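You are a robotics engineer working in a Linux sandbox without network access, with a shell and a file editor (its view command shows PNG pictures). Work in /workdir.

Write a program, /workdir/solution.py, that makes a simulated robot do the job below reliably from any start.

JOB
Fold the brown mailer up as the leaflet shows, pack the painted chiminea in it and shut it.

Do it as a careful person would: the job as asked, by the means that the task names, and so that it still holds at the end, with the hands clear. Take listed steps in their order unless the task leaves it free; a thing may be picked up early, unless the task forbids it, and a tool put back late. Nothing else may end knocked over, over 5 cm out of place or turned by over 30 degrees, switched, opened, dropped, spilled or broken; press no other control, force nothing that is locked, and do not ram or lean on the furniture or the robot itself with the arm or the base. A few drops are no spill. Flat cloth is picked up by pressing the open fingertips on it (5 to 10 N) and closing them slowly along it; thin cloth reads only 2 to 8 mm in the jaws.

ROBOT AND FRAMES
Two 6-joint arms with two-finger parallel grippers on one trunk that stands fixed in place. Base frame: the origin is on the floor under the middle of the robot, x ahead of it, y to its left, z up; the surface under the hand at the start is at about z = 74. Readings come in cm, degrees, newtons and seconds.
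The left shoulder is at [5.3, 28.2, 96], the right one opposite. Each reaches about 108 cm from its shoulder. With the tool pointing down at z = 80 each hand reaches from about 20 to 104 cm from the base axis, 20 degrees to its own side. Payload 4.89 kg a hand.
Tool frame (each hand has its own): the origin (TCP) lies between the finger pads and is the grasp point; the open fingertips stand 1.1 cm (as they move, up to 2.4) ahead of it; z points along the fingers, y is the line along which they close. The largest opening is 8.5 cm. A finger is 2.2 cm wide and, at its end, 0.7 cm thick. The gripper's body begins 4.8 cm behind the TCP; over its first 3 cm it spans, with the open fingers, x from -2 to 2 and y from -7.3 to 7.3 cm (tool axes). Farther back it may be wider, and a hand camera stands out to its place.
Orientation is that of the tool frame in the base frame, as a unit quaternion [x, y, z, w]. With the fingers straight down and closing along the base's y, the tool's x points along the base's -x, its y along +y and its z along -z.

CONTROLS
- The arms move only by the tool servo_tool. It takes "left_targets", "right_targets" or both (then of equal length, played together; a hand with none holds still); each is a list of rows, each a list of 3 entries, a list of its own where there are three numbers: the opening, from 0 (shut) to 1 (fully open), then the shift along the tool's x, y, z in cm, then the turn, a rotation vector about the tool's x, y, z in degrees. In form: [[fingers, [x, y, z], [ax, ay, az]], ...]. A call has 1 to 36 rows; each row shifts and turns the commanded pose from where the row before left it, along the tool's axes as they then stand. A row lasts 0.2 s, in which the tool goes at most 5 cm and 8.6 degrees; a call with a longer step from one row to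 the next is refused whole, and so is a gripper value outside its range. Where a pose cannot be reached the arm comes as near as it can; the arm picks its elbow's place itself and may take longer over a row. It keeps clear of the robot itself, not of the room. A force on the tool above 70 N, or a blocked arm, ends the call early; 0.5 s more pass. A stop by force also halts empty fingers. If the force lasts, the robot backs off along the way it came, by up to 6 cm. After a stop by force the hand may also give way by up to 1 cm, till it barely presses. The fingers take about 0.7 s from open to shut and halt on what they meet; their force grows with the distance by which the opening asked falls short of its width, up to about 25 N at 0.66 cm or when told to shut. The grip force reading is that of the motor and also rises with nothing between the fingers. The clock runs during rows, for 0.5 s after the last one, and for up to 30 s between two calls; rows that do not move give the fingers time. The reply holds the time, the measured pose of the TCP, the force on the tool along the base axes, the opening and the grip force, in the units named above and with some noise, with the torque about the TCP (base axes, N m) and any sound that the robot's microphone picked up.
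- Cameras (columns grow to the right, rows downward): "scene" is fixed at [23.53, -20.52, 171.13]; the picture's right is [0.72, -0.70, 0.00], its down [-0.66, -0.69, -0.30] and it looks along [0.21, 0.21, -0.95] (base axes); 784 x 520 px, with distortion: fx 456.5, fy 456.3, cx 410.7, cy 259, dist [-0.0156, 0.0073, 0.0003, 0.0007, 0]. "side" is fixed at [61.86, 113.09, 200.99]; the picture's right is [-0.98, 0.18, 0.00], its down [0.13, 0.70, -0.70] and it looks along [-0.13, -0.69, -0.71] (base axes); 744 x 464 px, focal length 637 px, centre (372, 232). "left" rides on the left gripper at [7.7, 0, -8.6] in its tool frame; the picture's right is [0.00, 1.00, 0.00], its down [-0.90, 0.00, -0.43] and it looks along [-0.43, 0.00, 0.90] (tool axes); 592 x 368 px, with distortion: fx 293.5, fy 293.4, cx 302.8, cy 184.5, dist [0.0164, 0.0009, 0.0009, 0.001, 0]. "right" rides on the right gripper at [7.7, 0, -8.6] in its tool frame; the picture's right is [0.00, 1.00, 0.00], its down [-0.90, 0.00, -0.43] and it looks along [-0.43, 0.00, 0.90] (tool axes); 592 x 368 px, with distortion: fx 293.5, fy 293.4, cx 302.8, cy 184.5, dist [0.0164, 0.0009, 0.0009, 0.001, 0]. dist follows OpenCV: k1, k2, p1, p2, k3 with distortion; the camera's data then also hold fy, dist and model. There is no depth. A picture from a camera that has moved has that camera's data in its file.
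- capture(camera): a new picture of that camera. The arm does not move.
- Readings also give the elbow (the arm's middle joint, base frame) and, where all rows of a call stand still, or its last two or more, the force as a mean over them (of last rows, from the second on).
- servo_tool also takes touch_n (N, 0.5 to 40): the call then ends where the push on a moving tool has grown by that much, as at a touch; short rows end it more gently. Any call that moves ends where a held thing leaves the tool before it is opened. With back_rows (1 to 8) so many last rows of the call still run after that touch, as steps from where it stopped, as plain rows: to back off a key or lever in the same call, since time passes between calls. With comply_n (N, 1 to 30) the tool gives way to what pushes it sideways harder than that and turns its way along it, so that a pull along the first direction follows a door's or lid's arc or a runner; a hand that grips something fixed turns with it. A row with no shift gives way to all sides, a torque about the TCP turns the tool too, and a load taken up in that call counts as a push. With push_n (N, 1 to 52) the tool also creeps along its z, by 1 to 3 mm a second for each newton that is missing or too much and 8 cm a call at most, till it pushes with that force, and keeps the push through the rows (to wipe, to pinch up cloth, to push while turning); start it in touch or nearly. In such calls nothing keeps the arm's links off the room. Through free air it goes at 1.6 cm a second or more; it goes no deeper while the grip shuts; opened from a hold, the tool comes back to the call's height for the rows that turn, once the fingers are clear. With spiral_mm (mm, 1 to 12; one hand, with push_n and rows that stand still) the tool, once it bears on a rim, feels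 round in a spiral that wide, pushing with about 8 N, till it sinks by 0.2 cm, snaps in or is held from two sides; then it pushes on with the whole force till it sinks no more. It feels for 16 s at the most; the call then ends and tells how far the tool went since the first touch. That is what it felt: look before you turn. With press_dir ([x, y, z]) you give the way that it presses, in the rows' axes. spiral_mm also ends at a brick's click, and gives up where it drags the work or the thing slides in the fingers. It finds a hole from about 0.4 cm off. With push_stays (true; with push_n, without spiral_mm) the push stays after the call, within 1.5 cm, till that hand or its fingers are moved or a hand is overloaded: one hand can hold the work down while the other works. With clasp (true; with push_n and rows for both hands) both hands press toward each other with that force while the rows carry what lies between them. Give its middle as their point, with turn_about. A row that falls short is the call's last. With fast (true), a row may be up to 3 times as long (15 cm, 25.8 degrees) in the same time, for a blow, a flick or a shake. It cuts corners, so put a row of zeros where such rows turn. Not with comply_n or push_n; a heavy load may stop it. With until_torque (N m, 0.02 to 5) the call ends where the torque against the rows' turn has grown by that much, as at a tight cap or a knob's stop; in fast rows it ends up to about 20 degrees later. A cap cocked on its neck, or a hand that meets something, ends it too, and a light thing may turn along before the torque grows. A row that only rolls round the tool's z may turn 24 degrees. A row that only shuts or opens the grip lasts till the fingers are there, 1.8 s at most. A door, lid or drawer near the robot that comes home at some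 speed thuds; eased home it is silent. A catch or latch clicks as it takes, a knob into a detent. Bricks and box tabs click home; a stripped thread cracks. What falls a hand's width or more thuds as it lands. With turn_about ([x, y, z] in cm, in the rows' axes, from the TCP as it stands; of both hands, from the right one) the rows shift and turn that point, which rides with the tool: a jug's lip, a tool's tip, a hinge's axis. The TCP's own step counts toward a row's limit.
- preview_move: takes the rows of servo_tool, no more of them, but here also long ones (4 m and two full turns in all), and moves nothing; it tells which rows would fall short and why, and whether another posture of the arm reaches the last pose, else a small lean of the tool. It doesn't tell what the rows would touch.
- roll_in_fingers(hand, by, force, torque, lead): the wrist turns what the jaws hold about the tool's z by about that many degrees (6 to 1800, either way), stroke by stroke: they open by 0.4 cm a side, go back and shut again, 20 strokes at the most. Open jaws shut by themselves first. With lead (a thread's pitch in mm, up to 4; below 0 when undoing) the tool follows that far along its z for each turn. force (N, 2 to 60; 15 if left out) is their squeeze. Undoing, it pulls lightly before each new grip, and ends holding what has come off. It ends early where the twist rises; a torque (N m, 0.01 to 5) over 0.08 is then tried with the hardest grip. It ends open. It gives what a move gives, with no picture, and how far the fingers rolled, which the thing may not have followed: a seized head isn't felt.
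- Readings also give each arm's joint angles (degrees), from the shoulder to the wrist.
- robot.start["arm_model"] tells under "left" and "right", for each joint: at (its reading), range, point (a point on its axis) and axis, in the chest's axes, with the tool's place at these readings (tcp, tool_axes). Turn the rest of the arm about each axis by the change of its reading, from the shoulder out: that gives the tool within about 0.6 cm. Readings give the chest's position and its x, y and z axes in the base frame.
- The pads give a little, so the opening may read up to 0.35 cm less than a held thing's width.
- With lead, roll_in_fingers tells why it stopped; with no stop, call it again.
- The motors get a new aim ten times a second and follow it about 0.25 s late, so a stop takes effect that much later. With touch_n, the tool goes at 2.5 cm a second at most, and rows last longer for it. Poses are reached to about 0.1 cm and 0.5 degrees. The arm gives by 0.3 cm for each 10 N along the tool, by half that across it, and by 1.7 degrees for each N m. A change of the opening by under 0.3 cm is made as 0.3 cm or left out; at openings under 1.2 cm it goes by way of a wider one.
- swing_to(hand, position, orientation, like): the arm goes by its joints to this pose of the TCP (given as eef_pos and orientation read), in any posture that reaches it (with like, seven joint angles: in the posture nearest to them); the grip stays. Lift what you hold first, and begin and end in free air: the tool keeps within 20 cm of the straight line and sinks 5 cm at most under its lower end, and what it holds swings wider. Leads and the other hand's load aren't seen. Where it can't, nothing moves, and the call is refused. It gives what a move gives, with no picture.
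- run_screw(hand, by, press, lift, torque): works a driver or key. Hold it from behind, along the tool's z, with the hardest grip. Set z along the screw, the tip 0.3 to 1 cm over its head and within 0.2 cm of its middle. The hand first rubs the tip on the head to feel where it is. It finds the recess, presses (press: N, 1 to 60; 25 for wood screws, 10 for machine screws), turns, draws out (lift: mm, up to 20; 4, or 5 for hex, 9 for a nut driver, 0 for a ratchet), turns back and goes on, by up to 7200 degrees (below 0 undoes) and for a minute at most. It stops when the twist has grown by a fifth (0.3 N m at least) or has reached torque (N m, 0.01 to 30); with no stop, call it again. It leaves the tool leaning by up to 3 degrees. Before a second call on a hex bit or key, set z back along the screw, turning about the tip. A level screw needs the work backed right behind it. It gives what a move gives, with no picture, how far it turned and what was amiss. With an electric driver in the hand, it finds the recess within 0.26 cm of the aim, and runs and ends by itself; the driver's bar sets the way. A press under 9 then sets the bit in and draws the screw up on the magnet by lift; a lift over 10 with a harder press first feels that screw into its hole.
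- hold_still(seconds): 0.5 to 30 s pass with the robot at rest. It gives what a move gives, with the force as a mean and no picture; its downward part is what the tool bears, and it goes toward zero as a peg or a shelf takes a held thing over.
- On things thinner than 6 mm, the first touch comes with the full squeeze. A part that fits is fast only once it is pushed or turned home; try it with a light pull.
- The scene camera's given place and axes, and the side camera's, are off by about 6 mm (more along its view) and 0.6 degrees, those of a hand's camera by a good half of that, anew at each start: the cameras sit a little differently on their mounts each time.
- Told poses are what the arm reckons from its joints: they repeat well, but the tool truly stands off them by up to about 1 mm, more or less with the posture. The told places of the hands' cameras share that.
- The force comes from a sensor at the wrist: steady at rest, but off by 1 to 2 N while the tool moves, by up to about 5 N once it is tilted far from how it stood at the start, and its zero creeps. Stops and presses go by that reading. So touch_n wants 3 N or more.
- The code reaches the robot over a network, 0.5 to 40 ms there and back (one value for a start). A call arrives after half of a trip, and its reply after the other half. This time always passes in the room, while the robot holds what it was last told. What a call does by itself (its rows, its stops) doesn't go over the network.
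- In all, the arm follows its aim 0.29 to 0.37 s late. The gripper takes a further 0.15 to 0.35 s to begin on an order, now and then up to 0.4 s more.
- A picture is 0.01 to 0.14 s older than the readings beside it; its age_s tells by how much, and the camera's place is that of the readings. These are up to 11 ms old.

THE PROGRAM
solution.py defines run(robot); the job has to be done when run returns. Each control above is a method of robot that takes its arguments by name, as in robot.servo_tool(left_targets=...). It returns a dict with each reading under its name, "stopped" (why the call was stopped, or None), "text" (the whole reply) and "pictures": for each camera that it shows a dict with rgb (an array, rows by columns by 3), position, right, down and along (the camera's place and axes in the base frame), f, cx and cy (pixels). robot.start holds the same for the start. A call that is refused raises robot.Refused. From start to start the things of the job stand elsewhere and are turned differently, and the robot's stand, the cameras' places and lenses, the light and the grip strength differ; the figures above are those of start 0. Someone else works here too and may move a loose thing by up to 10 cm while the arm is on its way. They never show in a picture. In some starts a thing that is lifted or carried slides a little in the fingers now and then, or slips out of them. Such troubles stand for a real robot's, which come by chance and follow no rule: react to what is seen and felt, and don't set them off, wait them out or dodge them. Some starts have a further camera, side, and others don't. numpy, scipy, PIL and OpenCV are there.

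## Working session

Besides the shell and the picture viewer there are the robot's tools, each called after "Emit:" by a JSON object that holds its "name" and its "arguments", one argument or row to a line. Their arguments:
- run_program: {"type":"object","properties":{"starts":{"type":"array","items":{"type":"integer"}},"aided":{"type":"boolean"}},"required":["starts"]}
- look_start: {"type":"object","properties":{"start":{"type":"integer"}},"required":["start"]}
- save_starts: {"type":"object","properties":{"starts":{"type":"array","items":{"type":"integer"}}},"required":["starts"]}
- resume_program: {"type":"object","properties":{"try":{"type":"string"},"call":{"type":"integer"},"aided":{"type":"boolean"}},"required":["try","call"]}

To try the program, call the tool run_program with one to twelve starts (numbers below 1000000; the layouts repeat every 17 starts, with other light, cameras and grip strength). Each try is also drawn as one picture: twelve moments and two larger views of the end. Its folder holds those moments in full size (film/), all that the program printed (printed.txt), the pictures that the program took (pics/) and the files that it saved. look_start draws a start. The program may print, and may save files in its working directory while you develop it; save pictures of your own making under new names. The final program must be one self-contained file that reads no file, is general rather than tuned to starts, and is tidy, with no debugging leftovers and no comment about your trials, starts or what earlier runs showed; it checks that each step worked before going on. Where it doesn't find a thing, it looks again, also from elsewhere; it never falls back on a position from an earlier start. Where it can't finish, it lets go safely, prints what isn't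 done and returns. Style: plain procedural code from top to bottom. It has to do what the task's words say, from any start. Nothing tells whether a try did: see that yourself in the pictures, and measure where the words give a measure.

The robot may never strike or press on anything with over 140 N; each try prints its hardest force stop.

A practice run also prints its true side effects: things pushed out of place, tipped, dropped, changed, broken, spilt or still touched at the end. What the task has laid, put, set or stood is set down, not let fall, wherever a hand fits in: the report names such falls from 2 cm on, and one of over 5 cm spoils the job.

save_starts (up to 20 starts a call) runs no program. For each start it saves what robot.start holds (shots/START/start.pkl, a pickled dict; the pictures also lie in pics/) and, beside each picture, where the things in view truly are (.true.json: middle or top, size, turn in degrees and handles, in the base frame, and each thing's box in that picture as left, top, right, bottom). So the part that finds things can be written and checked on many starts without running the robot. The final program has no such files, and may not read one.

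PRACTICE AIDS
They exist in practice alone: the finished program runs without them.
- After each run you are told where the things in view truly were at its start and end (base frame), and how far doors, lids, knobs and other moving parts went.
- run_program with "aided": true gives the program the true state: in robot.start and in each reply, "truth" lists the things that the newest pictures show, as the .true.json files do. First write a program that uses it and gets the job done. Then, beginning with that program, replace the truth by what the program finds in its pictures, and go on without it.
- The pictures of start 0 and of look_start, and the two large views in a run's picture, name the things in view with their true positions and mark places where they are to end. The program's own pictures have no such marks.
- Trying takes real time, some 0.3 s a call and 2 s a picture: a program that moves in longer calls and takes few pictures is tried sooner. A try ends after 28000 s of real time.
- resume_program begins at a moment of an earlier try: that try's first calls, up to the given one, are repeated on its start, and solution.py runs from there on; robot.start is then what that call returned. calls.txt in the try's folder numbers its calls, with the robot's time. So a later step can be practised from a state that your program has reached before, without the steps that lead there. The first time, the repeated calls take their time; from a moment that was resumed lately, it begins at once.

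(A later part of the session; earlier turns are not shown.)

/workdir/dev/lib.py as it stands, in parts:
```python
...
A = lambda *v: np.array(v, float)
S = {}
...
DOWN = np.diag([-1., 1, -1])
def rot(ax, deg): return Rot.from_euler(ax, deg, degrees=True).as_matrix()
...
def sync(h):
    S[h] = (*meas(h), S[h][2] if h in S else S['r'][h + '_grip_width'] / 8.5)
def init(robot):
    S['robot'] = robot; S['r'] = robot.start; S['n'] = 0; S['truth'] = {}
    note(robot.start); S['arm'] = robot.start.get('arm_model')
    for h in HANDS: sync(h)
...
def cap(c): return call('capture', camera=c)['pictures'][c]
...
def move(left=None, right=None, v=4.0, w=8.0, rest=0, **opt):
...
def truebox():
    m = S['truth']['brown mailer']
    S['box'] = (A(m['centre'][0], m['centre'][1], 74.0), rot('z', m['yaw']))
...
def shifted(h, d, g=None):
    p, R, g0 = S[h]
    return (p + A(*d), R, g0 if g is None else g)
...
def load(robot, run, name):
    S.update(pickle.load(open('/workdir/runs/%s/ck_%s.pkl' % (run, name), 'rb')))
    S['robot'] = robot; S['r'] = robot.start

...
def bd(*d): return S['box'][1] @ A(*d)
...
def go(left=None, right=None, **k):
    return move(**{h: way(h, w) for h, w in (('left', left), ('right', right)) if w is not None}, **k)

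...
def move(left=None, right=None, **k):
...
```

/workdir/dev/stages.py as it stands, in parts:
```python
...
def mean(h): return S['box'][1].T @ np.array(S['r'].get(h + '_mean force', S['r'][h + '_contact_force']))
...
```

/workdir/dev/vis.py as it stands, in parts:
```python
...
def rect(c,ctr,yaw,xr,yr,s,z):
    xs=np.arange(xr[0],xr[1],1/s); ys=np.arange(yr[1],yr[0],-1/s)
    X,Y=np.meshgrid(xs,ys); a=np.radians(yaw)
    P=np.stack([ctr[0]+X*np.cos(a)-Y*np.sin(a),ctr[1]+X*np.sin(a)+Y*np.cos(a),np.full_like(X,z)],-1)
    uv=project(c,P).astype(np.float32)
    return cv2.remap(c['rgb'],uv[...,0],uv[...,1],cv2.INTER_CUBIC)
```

View /workdir/start0/pics/000_scene.png

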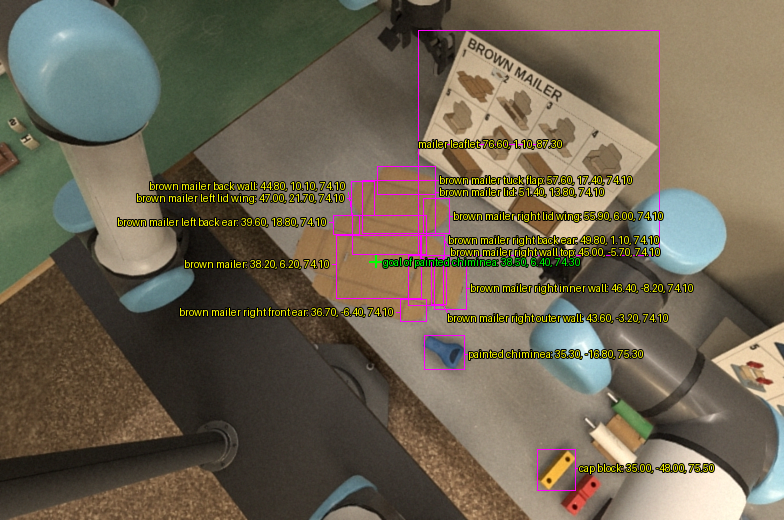

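```bash
cd /workdir; cat > /tmp/l.py <<'E'
import pickle,json,glob,numpy as np
for s in range(17):
    d=pickle.load(open('shots/%d/start.pkl'%s,'rb'))
    T={}
    for f in glob.glob('shots/%d/pics/*.true.json'%s):
        for t in json.load(open(f))['things']: T[t['name']]=t
    L=T['mailer leaflet']; c=T['painted chiminea']
    o=[(k[:10],*np.round(t['centre'][:2]).astype(int).tolist(),round(t['foot_top_z'][1]-74)) for k,t in T.items() if 'mailer' not in k and 'chim' not in k and 'foot_top_z' in t and t['centre'][1]>-48]
    print(s,np.round(d['left_eef_pos']),np.round(d['right_eef_pos']),d['left_orientation']==d['right_orientation'],T['brown mailer']['size'],c['size'],c['yaw'],L['centre'][:2],L['yaw'],o)
print(d['pictures']['left'].keys())
E
python /tmp/l.py; sed -n 1,40p runs/064_start16/log.txt | cut -c1-200
```

```text
0 [69. 25. 99.] [ 50. -26. 106.] True [16.6, 10.3, 0.3] [5.4, 8.1, 2.6] 17.0 [76.6, 1.1] -82.0 []
1 [ 54.  30. 108.] [ 60. -18. 102.] True [16.6, 10.3, 0.3] [5.4, 8.1, 2.6] -53.0 [71.1, 16.5] -93.0 []
2 [ 53.  17. 101.] [ 68. -35. 102.] False [16.6, 10.3, 0.3] [5.4, 8.1, 2.6] -80.0 [83.9, 15.1] -89.0 []
#265 servo_tool {}
time_s: 584.2
left_eef_pos: [45.27, 18.44, 81.34]
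left_orientation: [0.005, 0.939, -0.344, -0.003]
left_contact_force: [-1.0, 0.2, 13.3]
left_still pressing with: 14
left_ft_torque: [-0.22, -0.19, 0.23]
left_grip_width: 0.0
left_grasp_force: 30.5
left_joint angles: [-8.1, 16.3, 0.0, 139.3, 148.1, 50.3, -11.5]
left_elbow: [17.91, 43.01, 136.81]
right_eef_pos: [45.77, 6.75, 103.08]
right_orientation: [-0.657, 0.672, -0.247, 0.238]
right_contact_force: [0.6, 0.3, -0.3]
right_ft_torque: [-0.03, 0.1, -0.03]
right_grip_width: 8.28
right_grasp_force: 0.0
right_joint angles: [49.7, 14.6, 0.0, 106.4, 148.7, 120.2, -46.6]
right_elbow: [12.38, -33.42, 137.1]
right joints allow a turn about the tool's z of: [220.0, -120.0]
chest position: [-0.03, 0.01, 96.0]
chest axes: [[1.0, 0.0, 0.0002], [0.0, 1.0, 0.0001], [-0.0002, -0.0001, 1.0]]
#266 servo_tool {}
time_s: 589.5
left_eef_pos: [45.27, 18.44, 81.33]
left_orientation: [0.006, 0.939, -0.345, -0.003]
left_contact_force: [-1.1, -0.1, 13.1]
left_still pressing with: 14
left_ft_torque: [-0.28, -0.14, 0.16]
left_grip_width: 0.0
left_grasp_force: 30.5
left_joint angles: [-8.1, 16.3, 0.0, 139.3, 148.0, 50.3, -11.6]
left_elbow: [17.91, 43.01, 136.81]
right_eef_pos: [44.93, 9.22, 87.98]
right_orientation: [-0.669, 0.684, 0.207, -0.205]
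right_contact_force: [3.3, 0.2, 1.0]
right_ft_torque: [0.01, -0.03, -0.03]
right_grip_width: 8.32
right_grasp_force: 1.8
right_joint angles: [33.7, 39.9, 0.0, 73.7, 84.6, 71.6, -59.9]Traceback (most recent call last):
  File "/tmp/l.py", line 7, in <module>
    L=T['mailer leaflet']; c=T['painted chiminea']
      ~^^^^^^^^^^^^^^^^^^
KeyError: 'mailer leaflet'
```

```bash
cd /workdir; cat > /tmp/l.py <<'E'
import pickle,json,glob,numpy as np
for s in range(17):
    d=pickle.load(open('shots/%d/start.pkl'%s,'rb'))
    T={}
    for f in glob.glob('shots/%d/pics/*.true.json'%s):
        for t in json.load(open(f))['things']: T[t['name']]=t
    L=T.get('mailer leaflet',{'centre':[0,0],'yaw':0}); c=T.get('painted chiminea',{'size':0,'yaw':0})
    o=[(k[:10],*np.round(t['centre'][:2]).astype(int).tolist(),round(t['foot_top_z'][1]-74)) for k,t in T.items() if 'mailer' not in k and 'chim' not in k and 'foot_top_z' in t and t['centre'][1]>-48]
    print(s,np.round(d['left_eef_pos']),np.round(d['right_eef_pos']),np.round(d['right_orientation'],1),c['size'],c['yaw'],L['centre'][:2],L['yaw'],o)
print(d['pictures']['left'].keys())
E
python /tmp/l.py
```

```text
0 [69. 25. 99.] [ 50. -26. 106.] [0. 1. 0. 0.] [5.4, 8.1, 2.6] 17.0 [76.6, 1.1] -82.0 []
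1 [ 54.  30. 108.] [ 60. -18. 102.] [0. 1. 0. 0.] [5.4, 8.1, 2.6] -53.0 [71.1, 16.5] -93.0 []
2 [ 53.  17. 101.] [ 68. -35. 102.] [-0.  1. -0.  0.] [5.4, 8.1, 2.6] -80.0 [83.9, 15.1] -89.0 []
3 [59. 35. 98.] [ 55. -13. 104.] [0. 1. 0. 0.] [5.4, 8.1, 2.6] -41.0 [0, 0] 0 []
4 [ 49.  39. 103.] [ 56.  -3. 107.] [-0.  1.  0.  0.] [5.4, 8.1, 2.6] -175.0 [0, 0] 0 []
5 [ 54.  40. 104.] [56. -6. 99.] [0. 1. 0. 0.] [5.4, 8.1, 2.6] 119.0 [0, 0] 0 [('cap block', 40, -28, 3)]
6 [ 69.  40. 101.] [ 70. -34. 100.] [0. 1. 0. 0.] [5.4, 8.1, 2.6] 173.0 [84.7, 11.9] -90.0 [('drive roll', 58, -44, 4), ('roller res', 54, -44, 1), ('idle rolle', 51, -44, 4), ('cap block', 40, -38, 3), ('spacer blo', 40, -44, 4)]
7 [70. 29. 98.] [ 55. -28. 105.] [0. 1. 0. 0.] [5.4, 8.1, 2.6] -27.0 [74.1, 21.5] -74.0 [('cap block', 35, -43, 3)]
8 [ 49.  34. 108.] [60. -8. 97.] [0. 1. 0. 0.] [5.4, 8.1, 2.6] -42.0 [0, 0] 0 [('cap block', 45, -33, 3)]
9 [ 57.  41. 101.] [ 58. -11. 102.] [0. 1. 0. 0.] [5.4, 8.1, 2.6] -54.0 [71.6, 10.5] -84.0 []
10 [ 47.  40. 105.] [ 54. -13.  98.] [0. 1. 0. 0.] [5.4, 8.1, 2.6] -75.0 [69.2, 4.7] -103.0 []
11 [ 70.  29. 102.] [ 57. -23. 104.] [0. 1. 0. 0.] [5.4, 8.1, 2.6] -59.0 [77.1, 8.2] -94.0 []
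12 [61. 23. 98.] [ 53. -17. 107.] [0. 1. 0. 0.] [5.4, 8.1, 2.6] 8.0 [89.2, 29.9] -90.0 []
13 [62. 19. 97.] [ 60. -20. 102.] [-0.  1.  0.  0.] [5.4, 8.1, 2.6] 9.0 [72.5, 14.4] -93.0 [('drive roll', 48, -44, 4), ('roller res', 44, -44, 1), ('idle rolle', 41, -44, 4)]
14 [ 68.  31. 100.] [ 56. -24. 108.] [0. 1. 0. 0.] [5.4, 8.1, 2.6] 67.0 [87.6, 24.6] -88.0 [('cap block', 45, -38, 3), ('idle rolle', 56, -44, 4), ('drive roll', 63, -44, 4)]
15 [ 64.  32. 108.] [ 55. -29. 106.] [0. 1. 0. 0.] [5.4, 8.1, 2.6] -36.0 [77.1, 0.2] -91.0 []
16 [ 54.  45. 108.] [ 55.  -9. 104.] [0. 1. 0. 0.] [5.4, 8.1, 2.6] -70.0 [70.3, 26.6] -94.0 []
dict_keys(['position', 'right', 'down', 'along', 'f', 'cx', 'cy', 'fy', 'dist', 'model', 'age_s', 'rgb'])
```

```bash
cd /workdir; mkdir -p old; cp dev/lib.py dev/stages.py old/; cat > solution.py <<'E'
import sys,re,json; sys.path.insert(0,'/workdir/dev')
from stages import *
def view(h,c,tw=0,g=1.):
    R=rot('z',tw)@rot('y',25.5)@DOWN
    go(**{h:(A(*c)-R@A(7.7,0,-8.6),R,g)},rest=2); sync(h); cap(h)
def run(robot):
    init(robot)
    move(left=[shifted('left',(0,0,8))],right=[shifted('right',(0,0,8))])
    go(left=(A(38,48,108),DOWN,1.))
    view('right',(46,-5,128))
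    m=S['truth']['brown mailer']; truebox(); K=S['box'][0]+bd(0,4,0)
    view('right',(K[0],K[1],110),75); view('right',(K[0],K[1],110),-75)
    c=S['truth']['painted chiminea']['centre']; view('right',(c[0],c[1],96))
    go(right=(A(38,-38,108),DOWN,1.))
    view('left',(46,15,128)); view('left',(K[0],K[1],110),75); view('left',(K[0],K[1],110),-75)
    json.dump(S['truth'],open('truth.json','w'))
E
```

```text
(no output)
```

Emit:
{"name": "run_program", "arguments": {
  "starts": [22,27,29,30,20],
  "aided": true
}}

```text
start 22: the program ran to its end; ended at 33 s after 17 calls; force stops 0; side effects: none; picture: runs/065_start22/film.png
truly, at the start (base frame, cm): brown mailer middle [47.0, 20.1, 74.1], turned -7.0 degrees; painted chiminea middle [47.9, -3.9, 75.3], turned 119.0 degrees; brown mailer inside top [47.0, 20.5, 74.3], turned -7.0 degrees; brown mailer lid middle [48.9, 35.2, 74.1], turned to -0.0 degrees (shut 90.0, open 0.0); brown mailer tuck flap middle [49.9, 42.3, 74.1], turned to -0.0 degrees (shut 90.0, open 0.0); brown mailer right lid wing middle [57.9, 34.2, 74.1], turned to 0.0 degrees (shut 90.0, open 0.0); brown mailer back wall middle [48.0, 27.8, 74.1], turned to -0.0 degrees (shut 90.0, open 0.0); brown mailer left lid wing middle [40.0, 36.5, 74.1], turned to 0.0 degrees (shut 90.0, open 0.0); brown mailer right back ear middle [58.1, 26.3, 74.1], turned to 0.0 degrees (shut 90.0, open 0.0); brown mailer left back ear middle [37.8, 28.9, 74.1], turned to 0.0 degrees (shut 90.0, open 0.0); brown mailer right outer wall middle [57.8, 18.7, 74.1], turned to -0.0 degrees (shut 90.0, open 0.0); drive roller middle [58.1, -34.5, 76.2], turned 179.0 degrees; idle roller middle [51.1, -33.5, 76.2], turned -179.0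 degrees; brown mailer left outer wall middle [36.2, 21.5, 74.1], turned to -0.0 degrees (shut 90.0, open 0.0); brown mailer right wall top middle [60.7, 18.3, 74.1], turned to -0.0 degrees (shut 90.0, open 0.0); cap block middle [40.0, -28.0, 75.5], turned -90.0 degrees
truly, at the end (base frame, cm): brown mailer middle [47.0, 20.1, 74.1], turned -7.0 degrees; painted chiminea middle [47.9, -3.9, 75.3], turned 119.0 degrees; brown mailer inside top [47.0, 20.5, 74.3], turned -7.0 degrees; brown mailer back wall middle [48.0, 27.8, 74.1], turned to -0.0 degrees (shut 90.0, open 0.0); brown mailer front wall middle [46.0, 12.5, 74.1], turned to 0.0 degrees (shut 90.0, open 0.0); brown mailer right outer wall middle [57.8, 18.7, 74.1], turned to -0.0 degrees (shut 90.0, open 0.0); brown mailer right back ear middle [58.1, 26.3, 74.1], turned to 0.0 degrees (shut 90.0, open 0.0); brown mailer left outer wall middle [36.2, 21.5, 74.1], turned to -0.0 degrees (shut 90.0, open 0.0); brown mailer right front ear middle [56.1, 11.3, 74.1], turned to -0.0 degrees (shut 90.0, open 0.0); brown mailer right wall top middle [60.7, 18.3, 74.1], turned to -0.0 degrees (shut 90.0, open 0.0); brown mailer left back ear middle [37.8, 28.9, 74.1], turned to 0.0 degrees (shut 90.0, open 0.0); brown mailer left front ear middle [35.9, 13.9, 74.1], turned to -0.0 degrees (shut 90.0, open 0.0); brown mailer lid middle [48.9, 35.2, 74.1], turned to -0.0 degrees (shut 90.0, open 0.0); brown mailer left wall top middle [33.3, 21.9, 74.1], turned to -0.0 degrees (shut 90.0, open 0.0); brown mailer right inner wall middle [63.4, 18.0, 74.1], turned to -0.0 degrees (shut 90.0, open 0.0); brown mailer right lid wing middle [57.9, 34.2, 74.1], turned to 0.0 degrees (shut 90.0, open 0.0)
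truly, parts that move: brown mailer lid turns from 90 (shut) to 0 (open) degrees: -0 at the start, -0 to -0 on the way, -0 at the end; brown mailer tuck flap turns from 90 (shut) to 0 (open) degrees: -0 at the start, -0 to -0 on the way, -0 at the end; brown mailer right lid wing turns from 90 (shut) to 0 (open) degrees: 0 at the start, 0 to 0 on the way, 0 at the end; brown mailer back wall turns from 90 (shut) to 0 (open) degrees: -0 at the start, -0 to -0 on the way, -0 at the end; brown mailer left lid wing turns from 90 (shut) to 0 (open) degrees: 0 at the start, 0 to 0 on the way, 0 at the end; brown mailer right back ear turns from 90 (shut) to 0 (open) degrees: 0 at the start, 0 to 0 on the way, 0 at the end; brown mailer left back ear turns from 90 (shut) to 0 (open) degrees: 0 at the start, 0 to 0 on the way, 0 at the end; brown mailer right outer wall turns from 90 (shut) to 0 (open) degrees: -0 at the start, -0 to -0 on the way, -0 at the end
   #5 right hand out of reach, approached as far as the arm can: row 11 (row 11: joint 3 at its end (1 is at the shoulder); short by 3.2 cm and 6.0 degrees)

start 27: the program ran to its end; ended at 34 s after 17 calls; force stops 0; side effects: none; picture: runs/065_start27/film.png
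truly, at the start (base frame, cm): brown mailer middle [35.9, 14.7, 74.1], turned -66.0 degrees; painted chiminea middle [47.3, -5.3, 75.3], turned -75.0 degrees; brown mailer inside top [36.2, 14.8, 74.3], turned -66.0 degrees; mailer leaflet middle [69.2, 4.7, 87.3], turned -103.0 degrees; brown mailer right inner wall middle [42.5, -0.5, 74.1], turned to 0.0 degrees (shut 90.0, open 0.0); brown mailer right wall top middle [41.4, 2.0, 74.1], turned to -0.0 degrees (shut 90.0, open 0.0); brown mailer right back ear middle [46.9, 8.3, 74.1], turned to 0.0 degrees (shut 90.0, open 0.0); brown mailer right outer wall middle [40.2, 4.7, 74.1], turned to -0.0 degrees (shut 90.0, open 0.0); brown mailer right lid wing middle [53.5, 12.5, 74.1], turned to 0.0 degrees (shut 90.0, open 0.0); brown mailer right front ear middle [33.0, 2.3, 74.1], turned to -0.0 degrees (shut 90.0, open 0.0); brown mailer left lid wing middle [46.3, 29.1, 74.1], turned to 0.0 degrees (shut 90.0, open 0.0); brown mailer tuck flap middle [56.4, 23.6, 74.1], turned to -0.0 degrees (shut 90.0, open 0.0); brown mailer left back ear middle [38.7, 27.1, 74.1], turned to 0.0 degrees (shut 90.0, open 0.0); brown mailer lid middle [49.8, 20.8, 74.1], turned to -0.0 degrees (shut 90.0, open 0.0); brown mailer back wall middle [42.9, 17.8, 74.1], turned to -0.0 degrees (shut 90.0, open 0.0)
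truly, at the end (base frame, cm): brown mailer middle [35.9, 14.7, 74.1], turned -66.0 degrees; painted chiminea middle [47.3, -5.3, 75.3], turned -75.0 degrees; brown mailer inside top [36.2, 14.8, 74.3], turned -66.0 degrees; brown mailer back wall middle [42.9, 17.8, 74.1], turned to -0.0 degrees (shut 90.0, open 0.0); brown mailer right back ear middle [46.9, 8.3, 74.1], turned to 0.0 degrees (shut 90.0, open 0.0); brown mailer right outer wall middle [40.2, 4.7, 74.1], turned to -0.0 degrees (shut 90.0, open 0.0); brown mailer right wall top middle [41.4, 2.0, 74.1], turned to -0.0 degrees (shut 90.0, open 0.0); brown mailer front wall middle [28.8, 11.6, 74.1], turned to 0.0 degrees (shut 90.0, open 0.0); brown mailer lid middle [49.8, 20.8, 74.1], turned to -0.0 degrees (shut 90.0, open 0.0); brown mailer right lid wing middle [53.5, 12.5, 74.1], turned to 0.0 degrees (shut 90.0, open 0.0); brown mailer right front ear middle [33.0, 2.3, 74.1], turned to -0.0 degrees (shut 90.0, open 0.0); brown mailer right inner wall middle [42.5, -0.5, 74.1], turned to 0.0 degrees (shut 90.0, open 0.0); brown mailer left back ear middle [38.7, 27.1, 74.1], turned to 0.0 degrees (shut 90.0, open 0.0); brown mailer left outer wall middle [31.5, 24.7, 74.1], turned to -0.0 degrees (shut 90.0, open 0.0); brown mailer left lid wing middle [46.3, 29.1, 74.1], turned to 0.0 degrees (shut 90.0, open 0.0); brown mailer left wall top middle [30.4, 27.3, 74.1], turned to -0.0 degrees (shut 90.0, open 0.0)
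truly, parts that move: brown mailer right inner wall turns from 90 (shut) to 0 (open) degrees: 0 at the start, 0 to 0 on the way, 0 at the end; brown mailer right wall top turns from 90 (shut) to 0 (open) degrees: -0 at the start, -0 to -0 on the way, -0 at the end; brown mailer right back ear turns from 90 (shut) to 0 (open) degrees: 0 at the start, 0 to 0 on the way, 0 at the end; brown mailer right outer wall turns from 90 (shut) to 0 (open) degrees: -0 at the start, -0 to -0 on the way, -0 at the end; brown mailer right lid wing turns from 90 (shut) to 0 (open) degrees: 0 at the start, 0 to 0 on the way, 0 at the end; brown mailer right front ear turns from 90 (shut) to 0 (open) degrees: -0 at the start, -0 to -0 on the way, -0 at the end; brown mailer left lid wing turns from 90 (shut) to 0 (open) degrees: 0 at the start, 0 to 0 on the way, 0 at the end; brown mailer tuck flap turns from 90 (shut) to 0 (open) degrees: -0 at the start, -0 to -0 on the way, -0 at the end

start 29: the program ran to its end; ended at 36 s after 17 calls; force stops 0; side effects: none; picture: runs/065_start29/film.png
truly, at the start (base frame, cm): brown mailer middle [50.0, 1.9, 74.1], turned -38.0 degrees; painted chiminea middle [70.1, -6.1, 75.3], turned 8.0 degrees; brown mailer inside top [50.2, 2.2, 74.3], turned -38.0 degrees; brown mailer right front ear middle [53.3, -10.4, 74.1], turned to -0.0 degrees (shut 90.0, open 0.0); cap block middle [45.0, -33.0, 75.5], turned -90.0 degrees; brown mailer tuck flap middle [63.9, 19.5, 74.1], turned to -0.0 degrees (shut 90.0, open 0.0); brown mailer right inner wall middle [63.0, -8.4, 74.1], turned to 0.0 degrees (shut 90.0, open 0.0); brown mailer right wall top middle [60.8, -6.7, 74.1], turned to -0.0 degrees (shut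 90.0, open 0.0); idle roller middle [56.1, -38.5, 76.2], turned -179.0 degrees; brown mailer right outer wall middle [58.5, -4.9, 74.1], turned to -0.0 degrees (shut 90.0, open 0.0); brown mailer lid middle [59.4, 13.8, 74.1], turned to -0.0 degrees (shut 90.0, open 0.0); brown mailer left lid wing middle [52.4, 19.5, 74.1], turned to 0.0 degrees (shut 90.0, open 0.0); brown mailer front wall middle [45.2, -4.2, 74.1], turned to 0.0 degrees (shut 90.0, open 0.0); mailer leaflet middle [89.2, 29.9, 87.3], turned -90.0 degrees; spacer block middle [45.0, -39.0, 75.8], turned -90.0 degrees; drive roller middle [63.1, -39.5, 76.2], turned 179.0 degrees
truly, at the end (base frame, cm): brown mailer middle [50.0, 1.9, 74.1], turned -38.0 degrees; painted chiminea middle [70.1, -6.1, 75.3], turned 8.0 degrees; brown mailer inside top [50.2, 2.2, 74.3], turned -38.0 degrees; brown mailer back wall middle [54.8, 7.9, 74.1], turned to -0.0 degrees (shut 90.0, open 0.0); brown mailer right outer wall middle [58.5, -4.9, 74.1], turned to -0.0 degrees (shut 90.0, open 0.0); brown mailer right back ear middle [62.7, 1.5, 74.1], turned to 0.0 degrees (shut 90.0, open 0.0); brown mailer front wall middle [45.2, -4.2, 74.1], turned to 0.0 degrees (shut 90.0, open 0.0); brown mailer right wall top middle [60.8, -6.7, 74.1], turned to -0.0 degrees (shut 90.0, open 0.0); brown mailer right front ear middle [53.3, -10.4, 74.1], turned to -0.0 degrees (shut 90.0, open 0.0); brown mailer lid middle [59.4, 13.8, 74.1], turned to -0.0 degrees (shut 90.0, open 0.0); brown mailer left outer wall middle [41.4, 8.6, 74.1], turned to -0.0 degrees (shut 90.0, open 0.0); brown mailer left back ear middle [46.6, 14.1, 74.1], turned to 0.0 degrees (shut 90.0, open 0.0); brown mailer right inner wall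 middle [63.0, -8.4, 74.1], turned to 0.0 degrees (shut 90.0, open 0.0); brown mailer right lid wing middle [66.6, 8.3, 74.1], turned to 0.0 degrees (shut 90.0, open 0.0); brown mailer left front ear middle [37.3, 2.2, 74.1], turned to -0.0 degrees (shut 90.0, open 0.0); brown mailer left wall top middle [39.2, 10.4, 74.1], turned to -0.0 degrees (shut 90.0, open 0.0)
truly, parts that move: brown mailer right front ear turns from 90 (shut) to 0 (open) degrees: -0 at the start, -0 to -0 on the way, -0 at the end; brown mailer tuck flap turns from 90 (shut) to 0 (open) degrees: -0 at the start, -0 to -0 on the way, -0 at the end; brown mailer right inner wall turns from 90 (shut) to 0 (open) degrees: 0 at the start, 0 to 0 on the way, 0 at the end; brown mailer right wall top turns from 90 (shut) to 0 (open) degrees: -0 at the start, -0 to -0 on the way, -0 at the end; brown mailer right outer wall turns from 90 (shut) to 0 (open) degrees: -0 at the start, -0 to -0 on the way, -0 at the end; brown mailer lid turns from 90 (shut) to 0 (open) degrees: -0 at the start, -0 to -0 on the way, -0 at the end; brown mailer left lid wing turns from 90 (shut) to 0 (open) degrees: 0 at the start, 0 to 0 on the way, 0 at the end; brown mailer front wall turns from 90 (shut) to 0 (open) degrees: 0 at the start, 0 to 0 on the way, 0 at the end

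start 30: the program ran to its end; ended at 36 s after 17 calls; force stops 0; side effects: none; picture: runs/065_start30/film.png
truly, at the start (base frame, cm): brown mailer middle [36.2, 4.4, 74.1], turned 4.0 degrees; painted chiminea middle [52.4, -17.1, 75.3], turned 9.0 degrees; brown mailer inside top [36.1, 4.8, 74.3], turned 4.0 degrees; mailer leaflet middle [72.5, 14.4, 87.3], turned -93.0 degrees; drive roller middle [48.1, -44.5, 76.2], turned 179.0 degrees; roller rest middle [44.5, -43.5, 74.6], turned -90.0 degrees; idle roller middle [41.1, -43.5, 76.2], turned -179.0 degrees; brown mailer right lid wing middle [44.2, 20.3, 74.1], turned to 0.0 degrees (shut 90.0, open 0.0); brown mailer right back ear middle [45.9, 12.7, 74.1], turned to 0.0 degrees (shut 90.0, open 0.0); brown mailer right inner wall middle [52.7, 5.5, 74.1], turned to -0.0 degrees (shut 90.0, open 0.0); brown mailer right front ear middle [46.8, -2.4, 74.1], turned to -0.0 degrees (shut 90.0, open 0.0); rolling mill leaflet middle [69.9, -65.0, 87.3], turned -90.0 degrees; brown mailer right wall top middle [49.9, 5.3, 74.1], turned to -0.0 degrees (shut 90.0, open 0.0); cap block middle [30.0, -38.0, 75.5], turned -90.0 degrees; brown mailer tuck flap middle [34.7, 26.8, 74.1], turned to -0.0 degrees (shut 90.0, open 0.0); brown mailer right outer wall middle [47.0, 5.2, 74.1], turned to -0.0 degrees (shut 90.0, open 0.0)
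truly, at the end (base frame, cm): brown mailer middle [36.2, 4.4, 74.1], turned 4.0 degrees; painted chiminea middle [52.4, -17.1, 75.3], turned 9.0 degrees; brown mailer inside top [36.1, 4.8, 74.3], turned 4.0 degrees; brown mailer back wall middle [35.6, 12.1, 74.1], turned to -0.0 degrees (shut 90.0, open 0.0); brown mailer front wall middle [36.7, -3.2, 74.1], turned to 0.0 degrees (shut 90.0, open 0.0); brown mailer right outer wall middle [47.0, 5.2, 74.1], turned to -0.0 degrees (shut 90.0, open 0.0); brown mailer right back ear middle [45.9, 12.7, 74.1], turned to 0.0 degrees (shut 90.0, open 0.0); brown mailer left outer wall middle [25.3, 3.7, 74.1], turned to -0.0 degrees (shut 90.0, open 0.0); brown mailer right front ear middle [46.8, -2.4, 74.1], turned to -0.0 degrees (shut 90.0, open 0.0); brown mailer left back ear middle [25.5, 11.3, 74.1], turned to 0.0 degrees (shut 90.0, open 0.0); brown mailer right wall top middle [49.9, 5.3, 74.1], turned to -0.0 degrees (shut 90.0, open 0.0); brown mailer left front ear middle [26.5, -3.8, 74.1], turned to -0.0 degrees (shut 90.0, open 0.0); brown mailer lid middle [35.2, 19.7, 74.1], turned to -0.0 degrees (shut 90.0, open 0.0); brown mailer left wall top middle [22.4, 3.5, 74.1], turned to -0.0 degrees (shut 90.0, open 0.0); brown mailer right inner wall middle [52.7, 5.5, 74.1], turned to -0.0 degrees (shut 90.0, open 0.0); brown mailer right lid wing middle [44.2, 20.3, 74.1], turned to 0.0 degrees (shut 90.0, open 0.0)
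truly, parts that move: brown mailer right lid wing turns from 90 (shut) to 0 (open) degrees: 0 at the start, 0 to 0 on the way, 0 at the end; brown mailer right back ear turns from 90 (shut) to 0 (open) degrees: 0 at the start, 0 to 0 on the way, 0 at the end; brown mailer right inner wall turns from 90 (shut) to 0 (open) degrees: -0 at the start, -0 to -0 on the way, -0 at the end; brown mailer right front ear turns from 90 (shut) to 0 (open) degrees: -0 at the start, -0 to -0 on the way, -0 at the end; brown mailer right wall top turns from 90 (shut) to 0 (open) degrees: -0 at the start, -0 to -0 on the way, -0 at the end; brown mailer tuck flap turns from 90 (shut) to 0 (open) degrees: -0 at the start, -0 to -0 on the way, -0 at the end; brown mailer right outer wall turns from 90 (shut) to 0 (open) degrees: -0 at the start, -0 to -0 on the way, -0 at the end; brown mailer lid turns from 90 (shut) to 0 (open) degrees: -0 at the start, -0 to -0 on the way, -0 at the end

start 20: the program ran to its end; ended at 36 s after 17 calls; force stops 0; side effects: none; picture: runs/065_start20/film.png
truly, at the start (base frame, cm): brown mailer middle [54.5, 10.9, 74.1], turned -67.0 degrees; painted chiminea middle [65.7, -10.7, 75.3], turned -41.0 degrees; brown mailer inside top [54.9, 11.1, 74.3], turned -67.0 degrees; brown mailer right inner wall middle [61.1, -4.3, 74.1], turned to 0.0 degrees (shut 90.0, open 0.0); brown mailer right front ear middle [51.6, -1.5, 74.1], turned to -0.0 degrees (shut 90.0, open 0.0); brown mailer left back ear middle [57.4, 23.3, 74.1], turned to 0.0 degrees (shut 90.0, open 0.0); brown mailer right wall top middle [60.0, -1.8, 74.1], turned to -0.0 degrees (shut 90.0, open 0.0); brown mailer left lid wing middle [65.0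, 25.3, 74.1], turned to 0.0 degrees (shut 90.0, open 0.0); brown mailer left inner wall middle [47.9, 26.1, 74.1], turned to -0.0 degrees (shut 90.0, open 0.0); brown mailer left wall top middle [49.0, 23.5, 74.1], turned to -0.0 degrees (shut 90.0, open 0.0); brown mailer right outer wall middle [58.8, 0.9, 74.1], turned to -0.0 degrees (shut 90.0, open 0.0); brown mailer left outer wall middle [50.2, 20.9, 74.1], turned to -0.0 degrees (shut 90.0, open 0.0); brown mailer back wall middle [61.6, 14.0, 74.1], turned to -0.0 degrees (shut 90.0, open 0.0); brown mailer lid middle [68.5, 16.9, 74.1], turned to -0.0 degrees (shut 90.0, open 0.0); brown mailer left front ear middle [43.5, 17.3, 74.1], turned to -0.0 degrees (shut 90.0, open 0.0); brown mailer right back ear middle [65.5, 4.5, 74.1], turned to 0.0 degrees (shut 90.0, open 0.0)
truly, at the end (base frame, cm): brown mailer middle [54.5, 10.9, 74.1], turned -67.0 degrees; painted chiminea middle [65.7, -10.7, 75.3], turned -41.0 degrees; brown mailer inside top [54.9, 11.1, 74.3], turned -67.0 degrees; brown mailer back wall middle [61.6, 14.0, 74.1], turned to -0.0 degrees (shut 90.0, open 0.0); brown mailer right back ear middle [65.5, 4.5, 74.1], turned to 0.0 degrees (shut 90.0, open 0.0); brown mailer right outer wall middle [58.8, 0.9, 74.1], turned to -0.0 degrees (shut 90.0, open 0.0); brown mailer right wall top middle [60.0, -1.8, 74.1], turned to -0.0 degrees (shut 90.0, open 0.0); brown mailer front wall middle [47.5, 7.9, 74.1], turned to 0.0 degrees (shut 90.0, open 0.0); brown mailer lid middle [68.5, 16.9, 74.1], turned to -0.0 degrees (shut 90.0, open 0.0); brown mailer right front ear middle [51.6, -1.5, 74.1], turned to -0.0 degrees (shut 90.0, open 0.0); brown mailer right lid wing middle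 [72.1, 8.7, 74.1], turned to 0.0 degrees (shut 90.0, open 0.0); brown mailer right inner wall middle [61.1, -4.3, 74.1], turned to 0.0 degrees (shut 90.0, open 0.0); brown mailer left back ear middle [57.4, 23.3, 74.1], turned to 0.0 degrees (shut 90.0, open 0.0); brown mailer left outer wall middle [50.2, 20.9, 74.1], turned to -0.0 degrees (shut 90.0, open 0.0); brown mailer left lid wing middle [65.0, 25.3, 74.1], turned to 0.0 degrees (shut 90.0, open 0.0); brown mailer left wall top middle [49.0, 23.5, 74.1], turned to -0.0 degrees (shut 90.0, open 0.0)
truly, parts that move: brown mailer right inner wall turns from 90 (shut) to 0 (open) degrees: 0 at the start, 0 to 0 on the way, 0 at the end; brown mailer right front ear turns from 90 (shut) to 0 (open) degrees: -0 at the start, -0 to -0 on the way, -0 at the end; brown mailer left back ear turns from 90 (shut) to 0 (open) degrees: 0 at the start, 0 to 0 on the way, 0 at the end; brown mailer right wall top turns from 90 (shut) to 0 (open) degrees: -0 at the start, -0 to -0 on the way, -0 at the end; brown mailer left lid wing turns from 90 (shut) to 0 (open) degrees: 0 at the start, 0 to 0 on the way, 0 at the end; brown mailer left inner wall turns from 90 (shut) to 0 (open) degrees: -0 at the start, -0 to -0 on the way, -0 at the end; brown mailer left wall top turns from 90 (shut) to 0 (open) degrees: -0 at the start, -0 to -0 on the way, -0 at the end; brown mailer right outer wall turns from 90 (shut) to 0 (open) degrees: -0 at the start, -0 to -0 on the way, -0 at the end
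   #5 right hand out of reach, approached as far as the arm can: row 12 (row 12: joint 3 at its end (1 is at the shoulder); short by 1.3 cm and 3.0 degrees)
```

```bash
cd /workdir; python - <<'E'
import cv2,glob,numpy as np
rows=[]
for s in (22,27,29,30,20):
    fs=[f for f in sorted(glob.glob('runs/065_start%d/pics/*.png'%s)) if '/000' not in f]
    rows.append(np.hstack([cv2.resize(cv2.imread(fs[i]),(444,276),interpolation=cv2.INTER_AREA) for i in (0,1,3,4)]))
cv2.imwrite('/tmp/a.png',np.vstack(rows))
E
```

```text
(no output)
```

View /tmp/a.png

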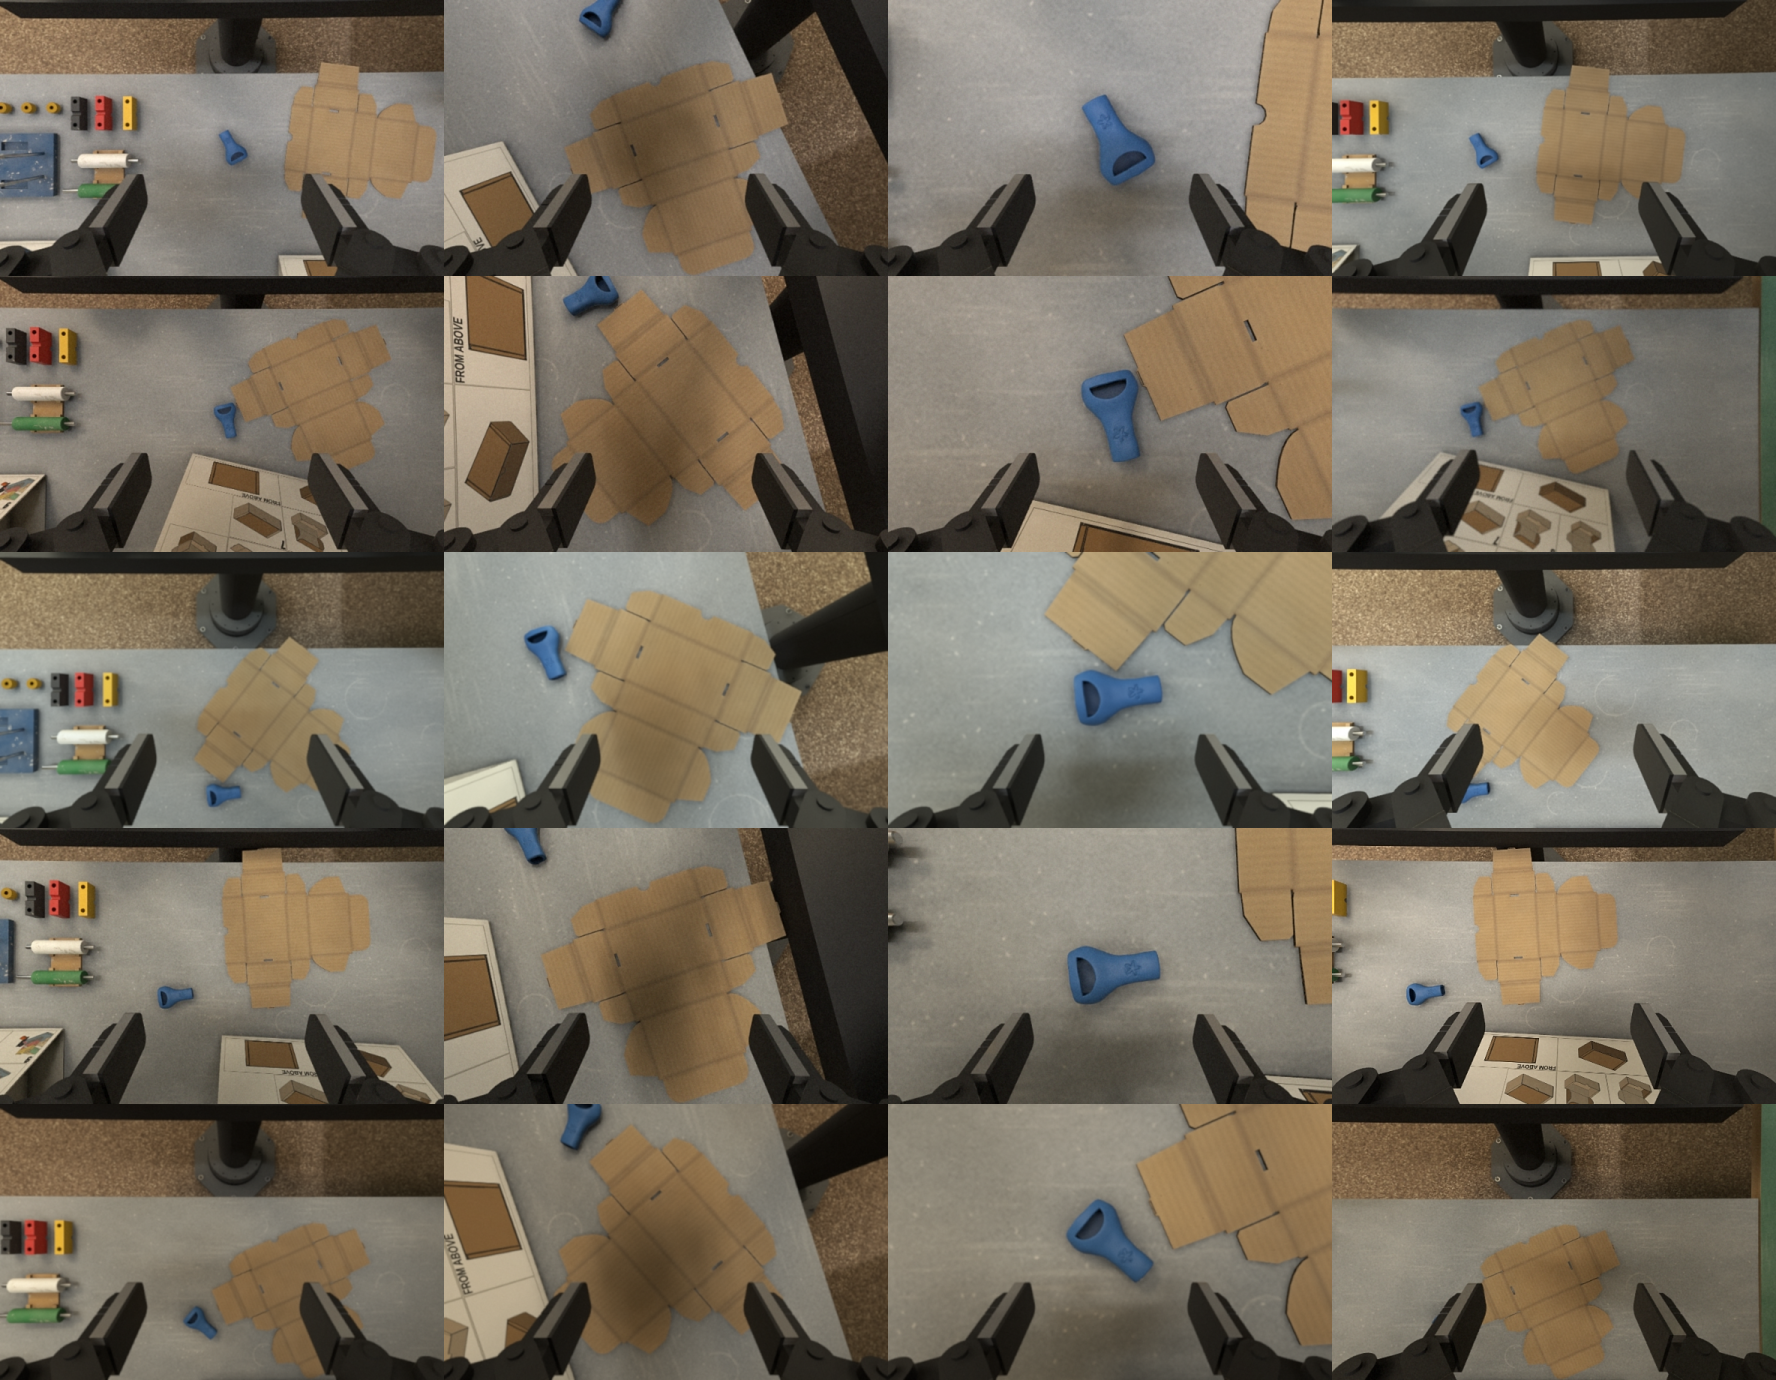

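```bash
cd /workdir; cat > /tmp/c.py <<'E'
import sys,glob,json,cv2,numpy as np
sys.path.insert(0,'dev'); from vis import *
np.set_printoptions(precision=2,suppress=True,linewidth=200)
rows=[]
for s in (22,27,29,30,20):
    fs=[f for f in sorted(glob.glob('runs/065_start%d/pics/*.png'%s)) if '/000' not in f]
    r=[]
    for i in (0,1,4):
        im=cv2.GaussianBlur(cv2.imread(fs[i]).astype(np.float32),(0,0),1)+4
        u=np.log(im[...,2]/im[...,0]); v=im.mean(2)
        m=(v>60)&(abs(u)<.35); w=np.median(u[m])
        card=(u-w>.45)&(v>60)
        print(s,i,'table %.2f v %.0f'%(w,np.median(v[m])),np.percentile(u[m]-w,[5,95]),'card',np.percentile(u[card]-w,[25,50,75]),'v',np.median(v[card]).round())
        r.append(cv2.resize(cv2.applyColorMap(np.clip((u-w+.2)*255,0,255).astype(np.uint8),cv2.COLORMAP_TURBO),(400,248)))
    rows.append(np.hstack(r))
cv2.imwrite('/tmp/a.png',np.vstack(rows))
T=json.load(open('runs/065_start30/truth.json')); m=T['brown mailer']
c=load(sorted(glob.glob('runs/065_start30/pics/*left.png'))[2])
im=rect(c,m['centre'],m['yaw'],(-21,21),(-12,26),24,74.28)[:,:,::-1].copy()
for x in range(-20,21,2): cv2.line(im,(int((x+21)*24),0),(int((x+21)*24),1000),(255,0,0) if x%10 else (0,0,255),1) if x%2==0 else 0
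for y in range(-12,27,2): cv2.line(im,(0,int((26-y)*24)),(1100,int((26-y)*24)),(255,0,0) if y%10 else (0,0,255),1)
cv2.imwrite('/tmp/b.png',im)
E
python /tmp/c.py
```

```text
22 0 table 0.06 v 137 [-0.08  0.11] card [0.46 0.47 0.52] v 93.0
22 1 table 0.07 v 128 [-0.03  0.12] card [0.46 0.49 0.52] v 88.0
22 4 table 0.03 v 136 [-0.03  0.12] card [0.47 0.48 0.51] v 113.0
27 0 table 0.13 v 126 [-0.04  0.16] card [0.46 0.47 0.65] v 106.0
27 1 table 0.15 v 127 [-0.06  0.1 ] card [0.47 0.5  0.58] v 93.0
27 4 table 0.08 v 118 [-0.06  0.16] card [0.47 0.49 0.55] v 97.0
29 0 table 0.00 v 144 [-0.04  0.28] card [0.46 0.47 0.5 ] v 113.0
29 1 table 0.01 v 156 [-0.03  0.15] card [0.47 0.48 0.51] v 118.0
29 4 table 0.02 v 162 [-0.04  0.26] card [0.46 0.47 0.5 ] v 134.0
30 0 table 0.13 v 134 [-0.03  0.1 ] card [0.46 0.47 0.61] v 127.0
30 1 table 0.13 v 135 [-0.03  0.08] card [0.46 0.48 0.49] v 94.0
30 4 table 0.14 v 142 [-0.03  0.12] card [0.47 0.61 0.64] v 95.0
20 0 table 0.15 v 125 [-0.04  0.07] card [0.46 0.47 0.49] v 102.0
20 1 table 0.16 v 123 [-0.06  0.09] card [0.47 0.48 0.52] v 87.0
20 4 table 0.17 v 112 [-0.05  0.08] card [0.47 0.49 0.51] v 103.0
```

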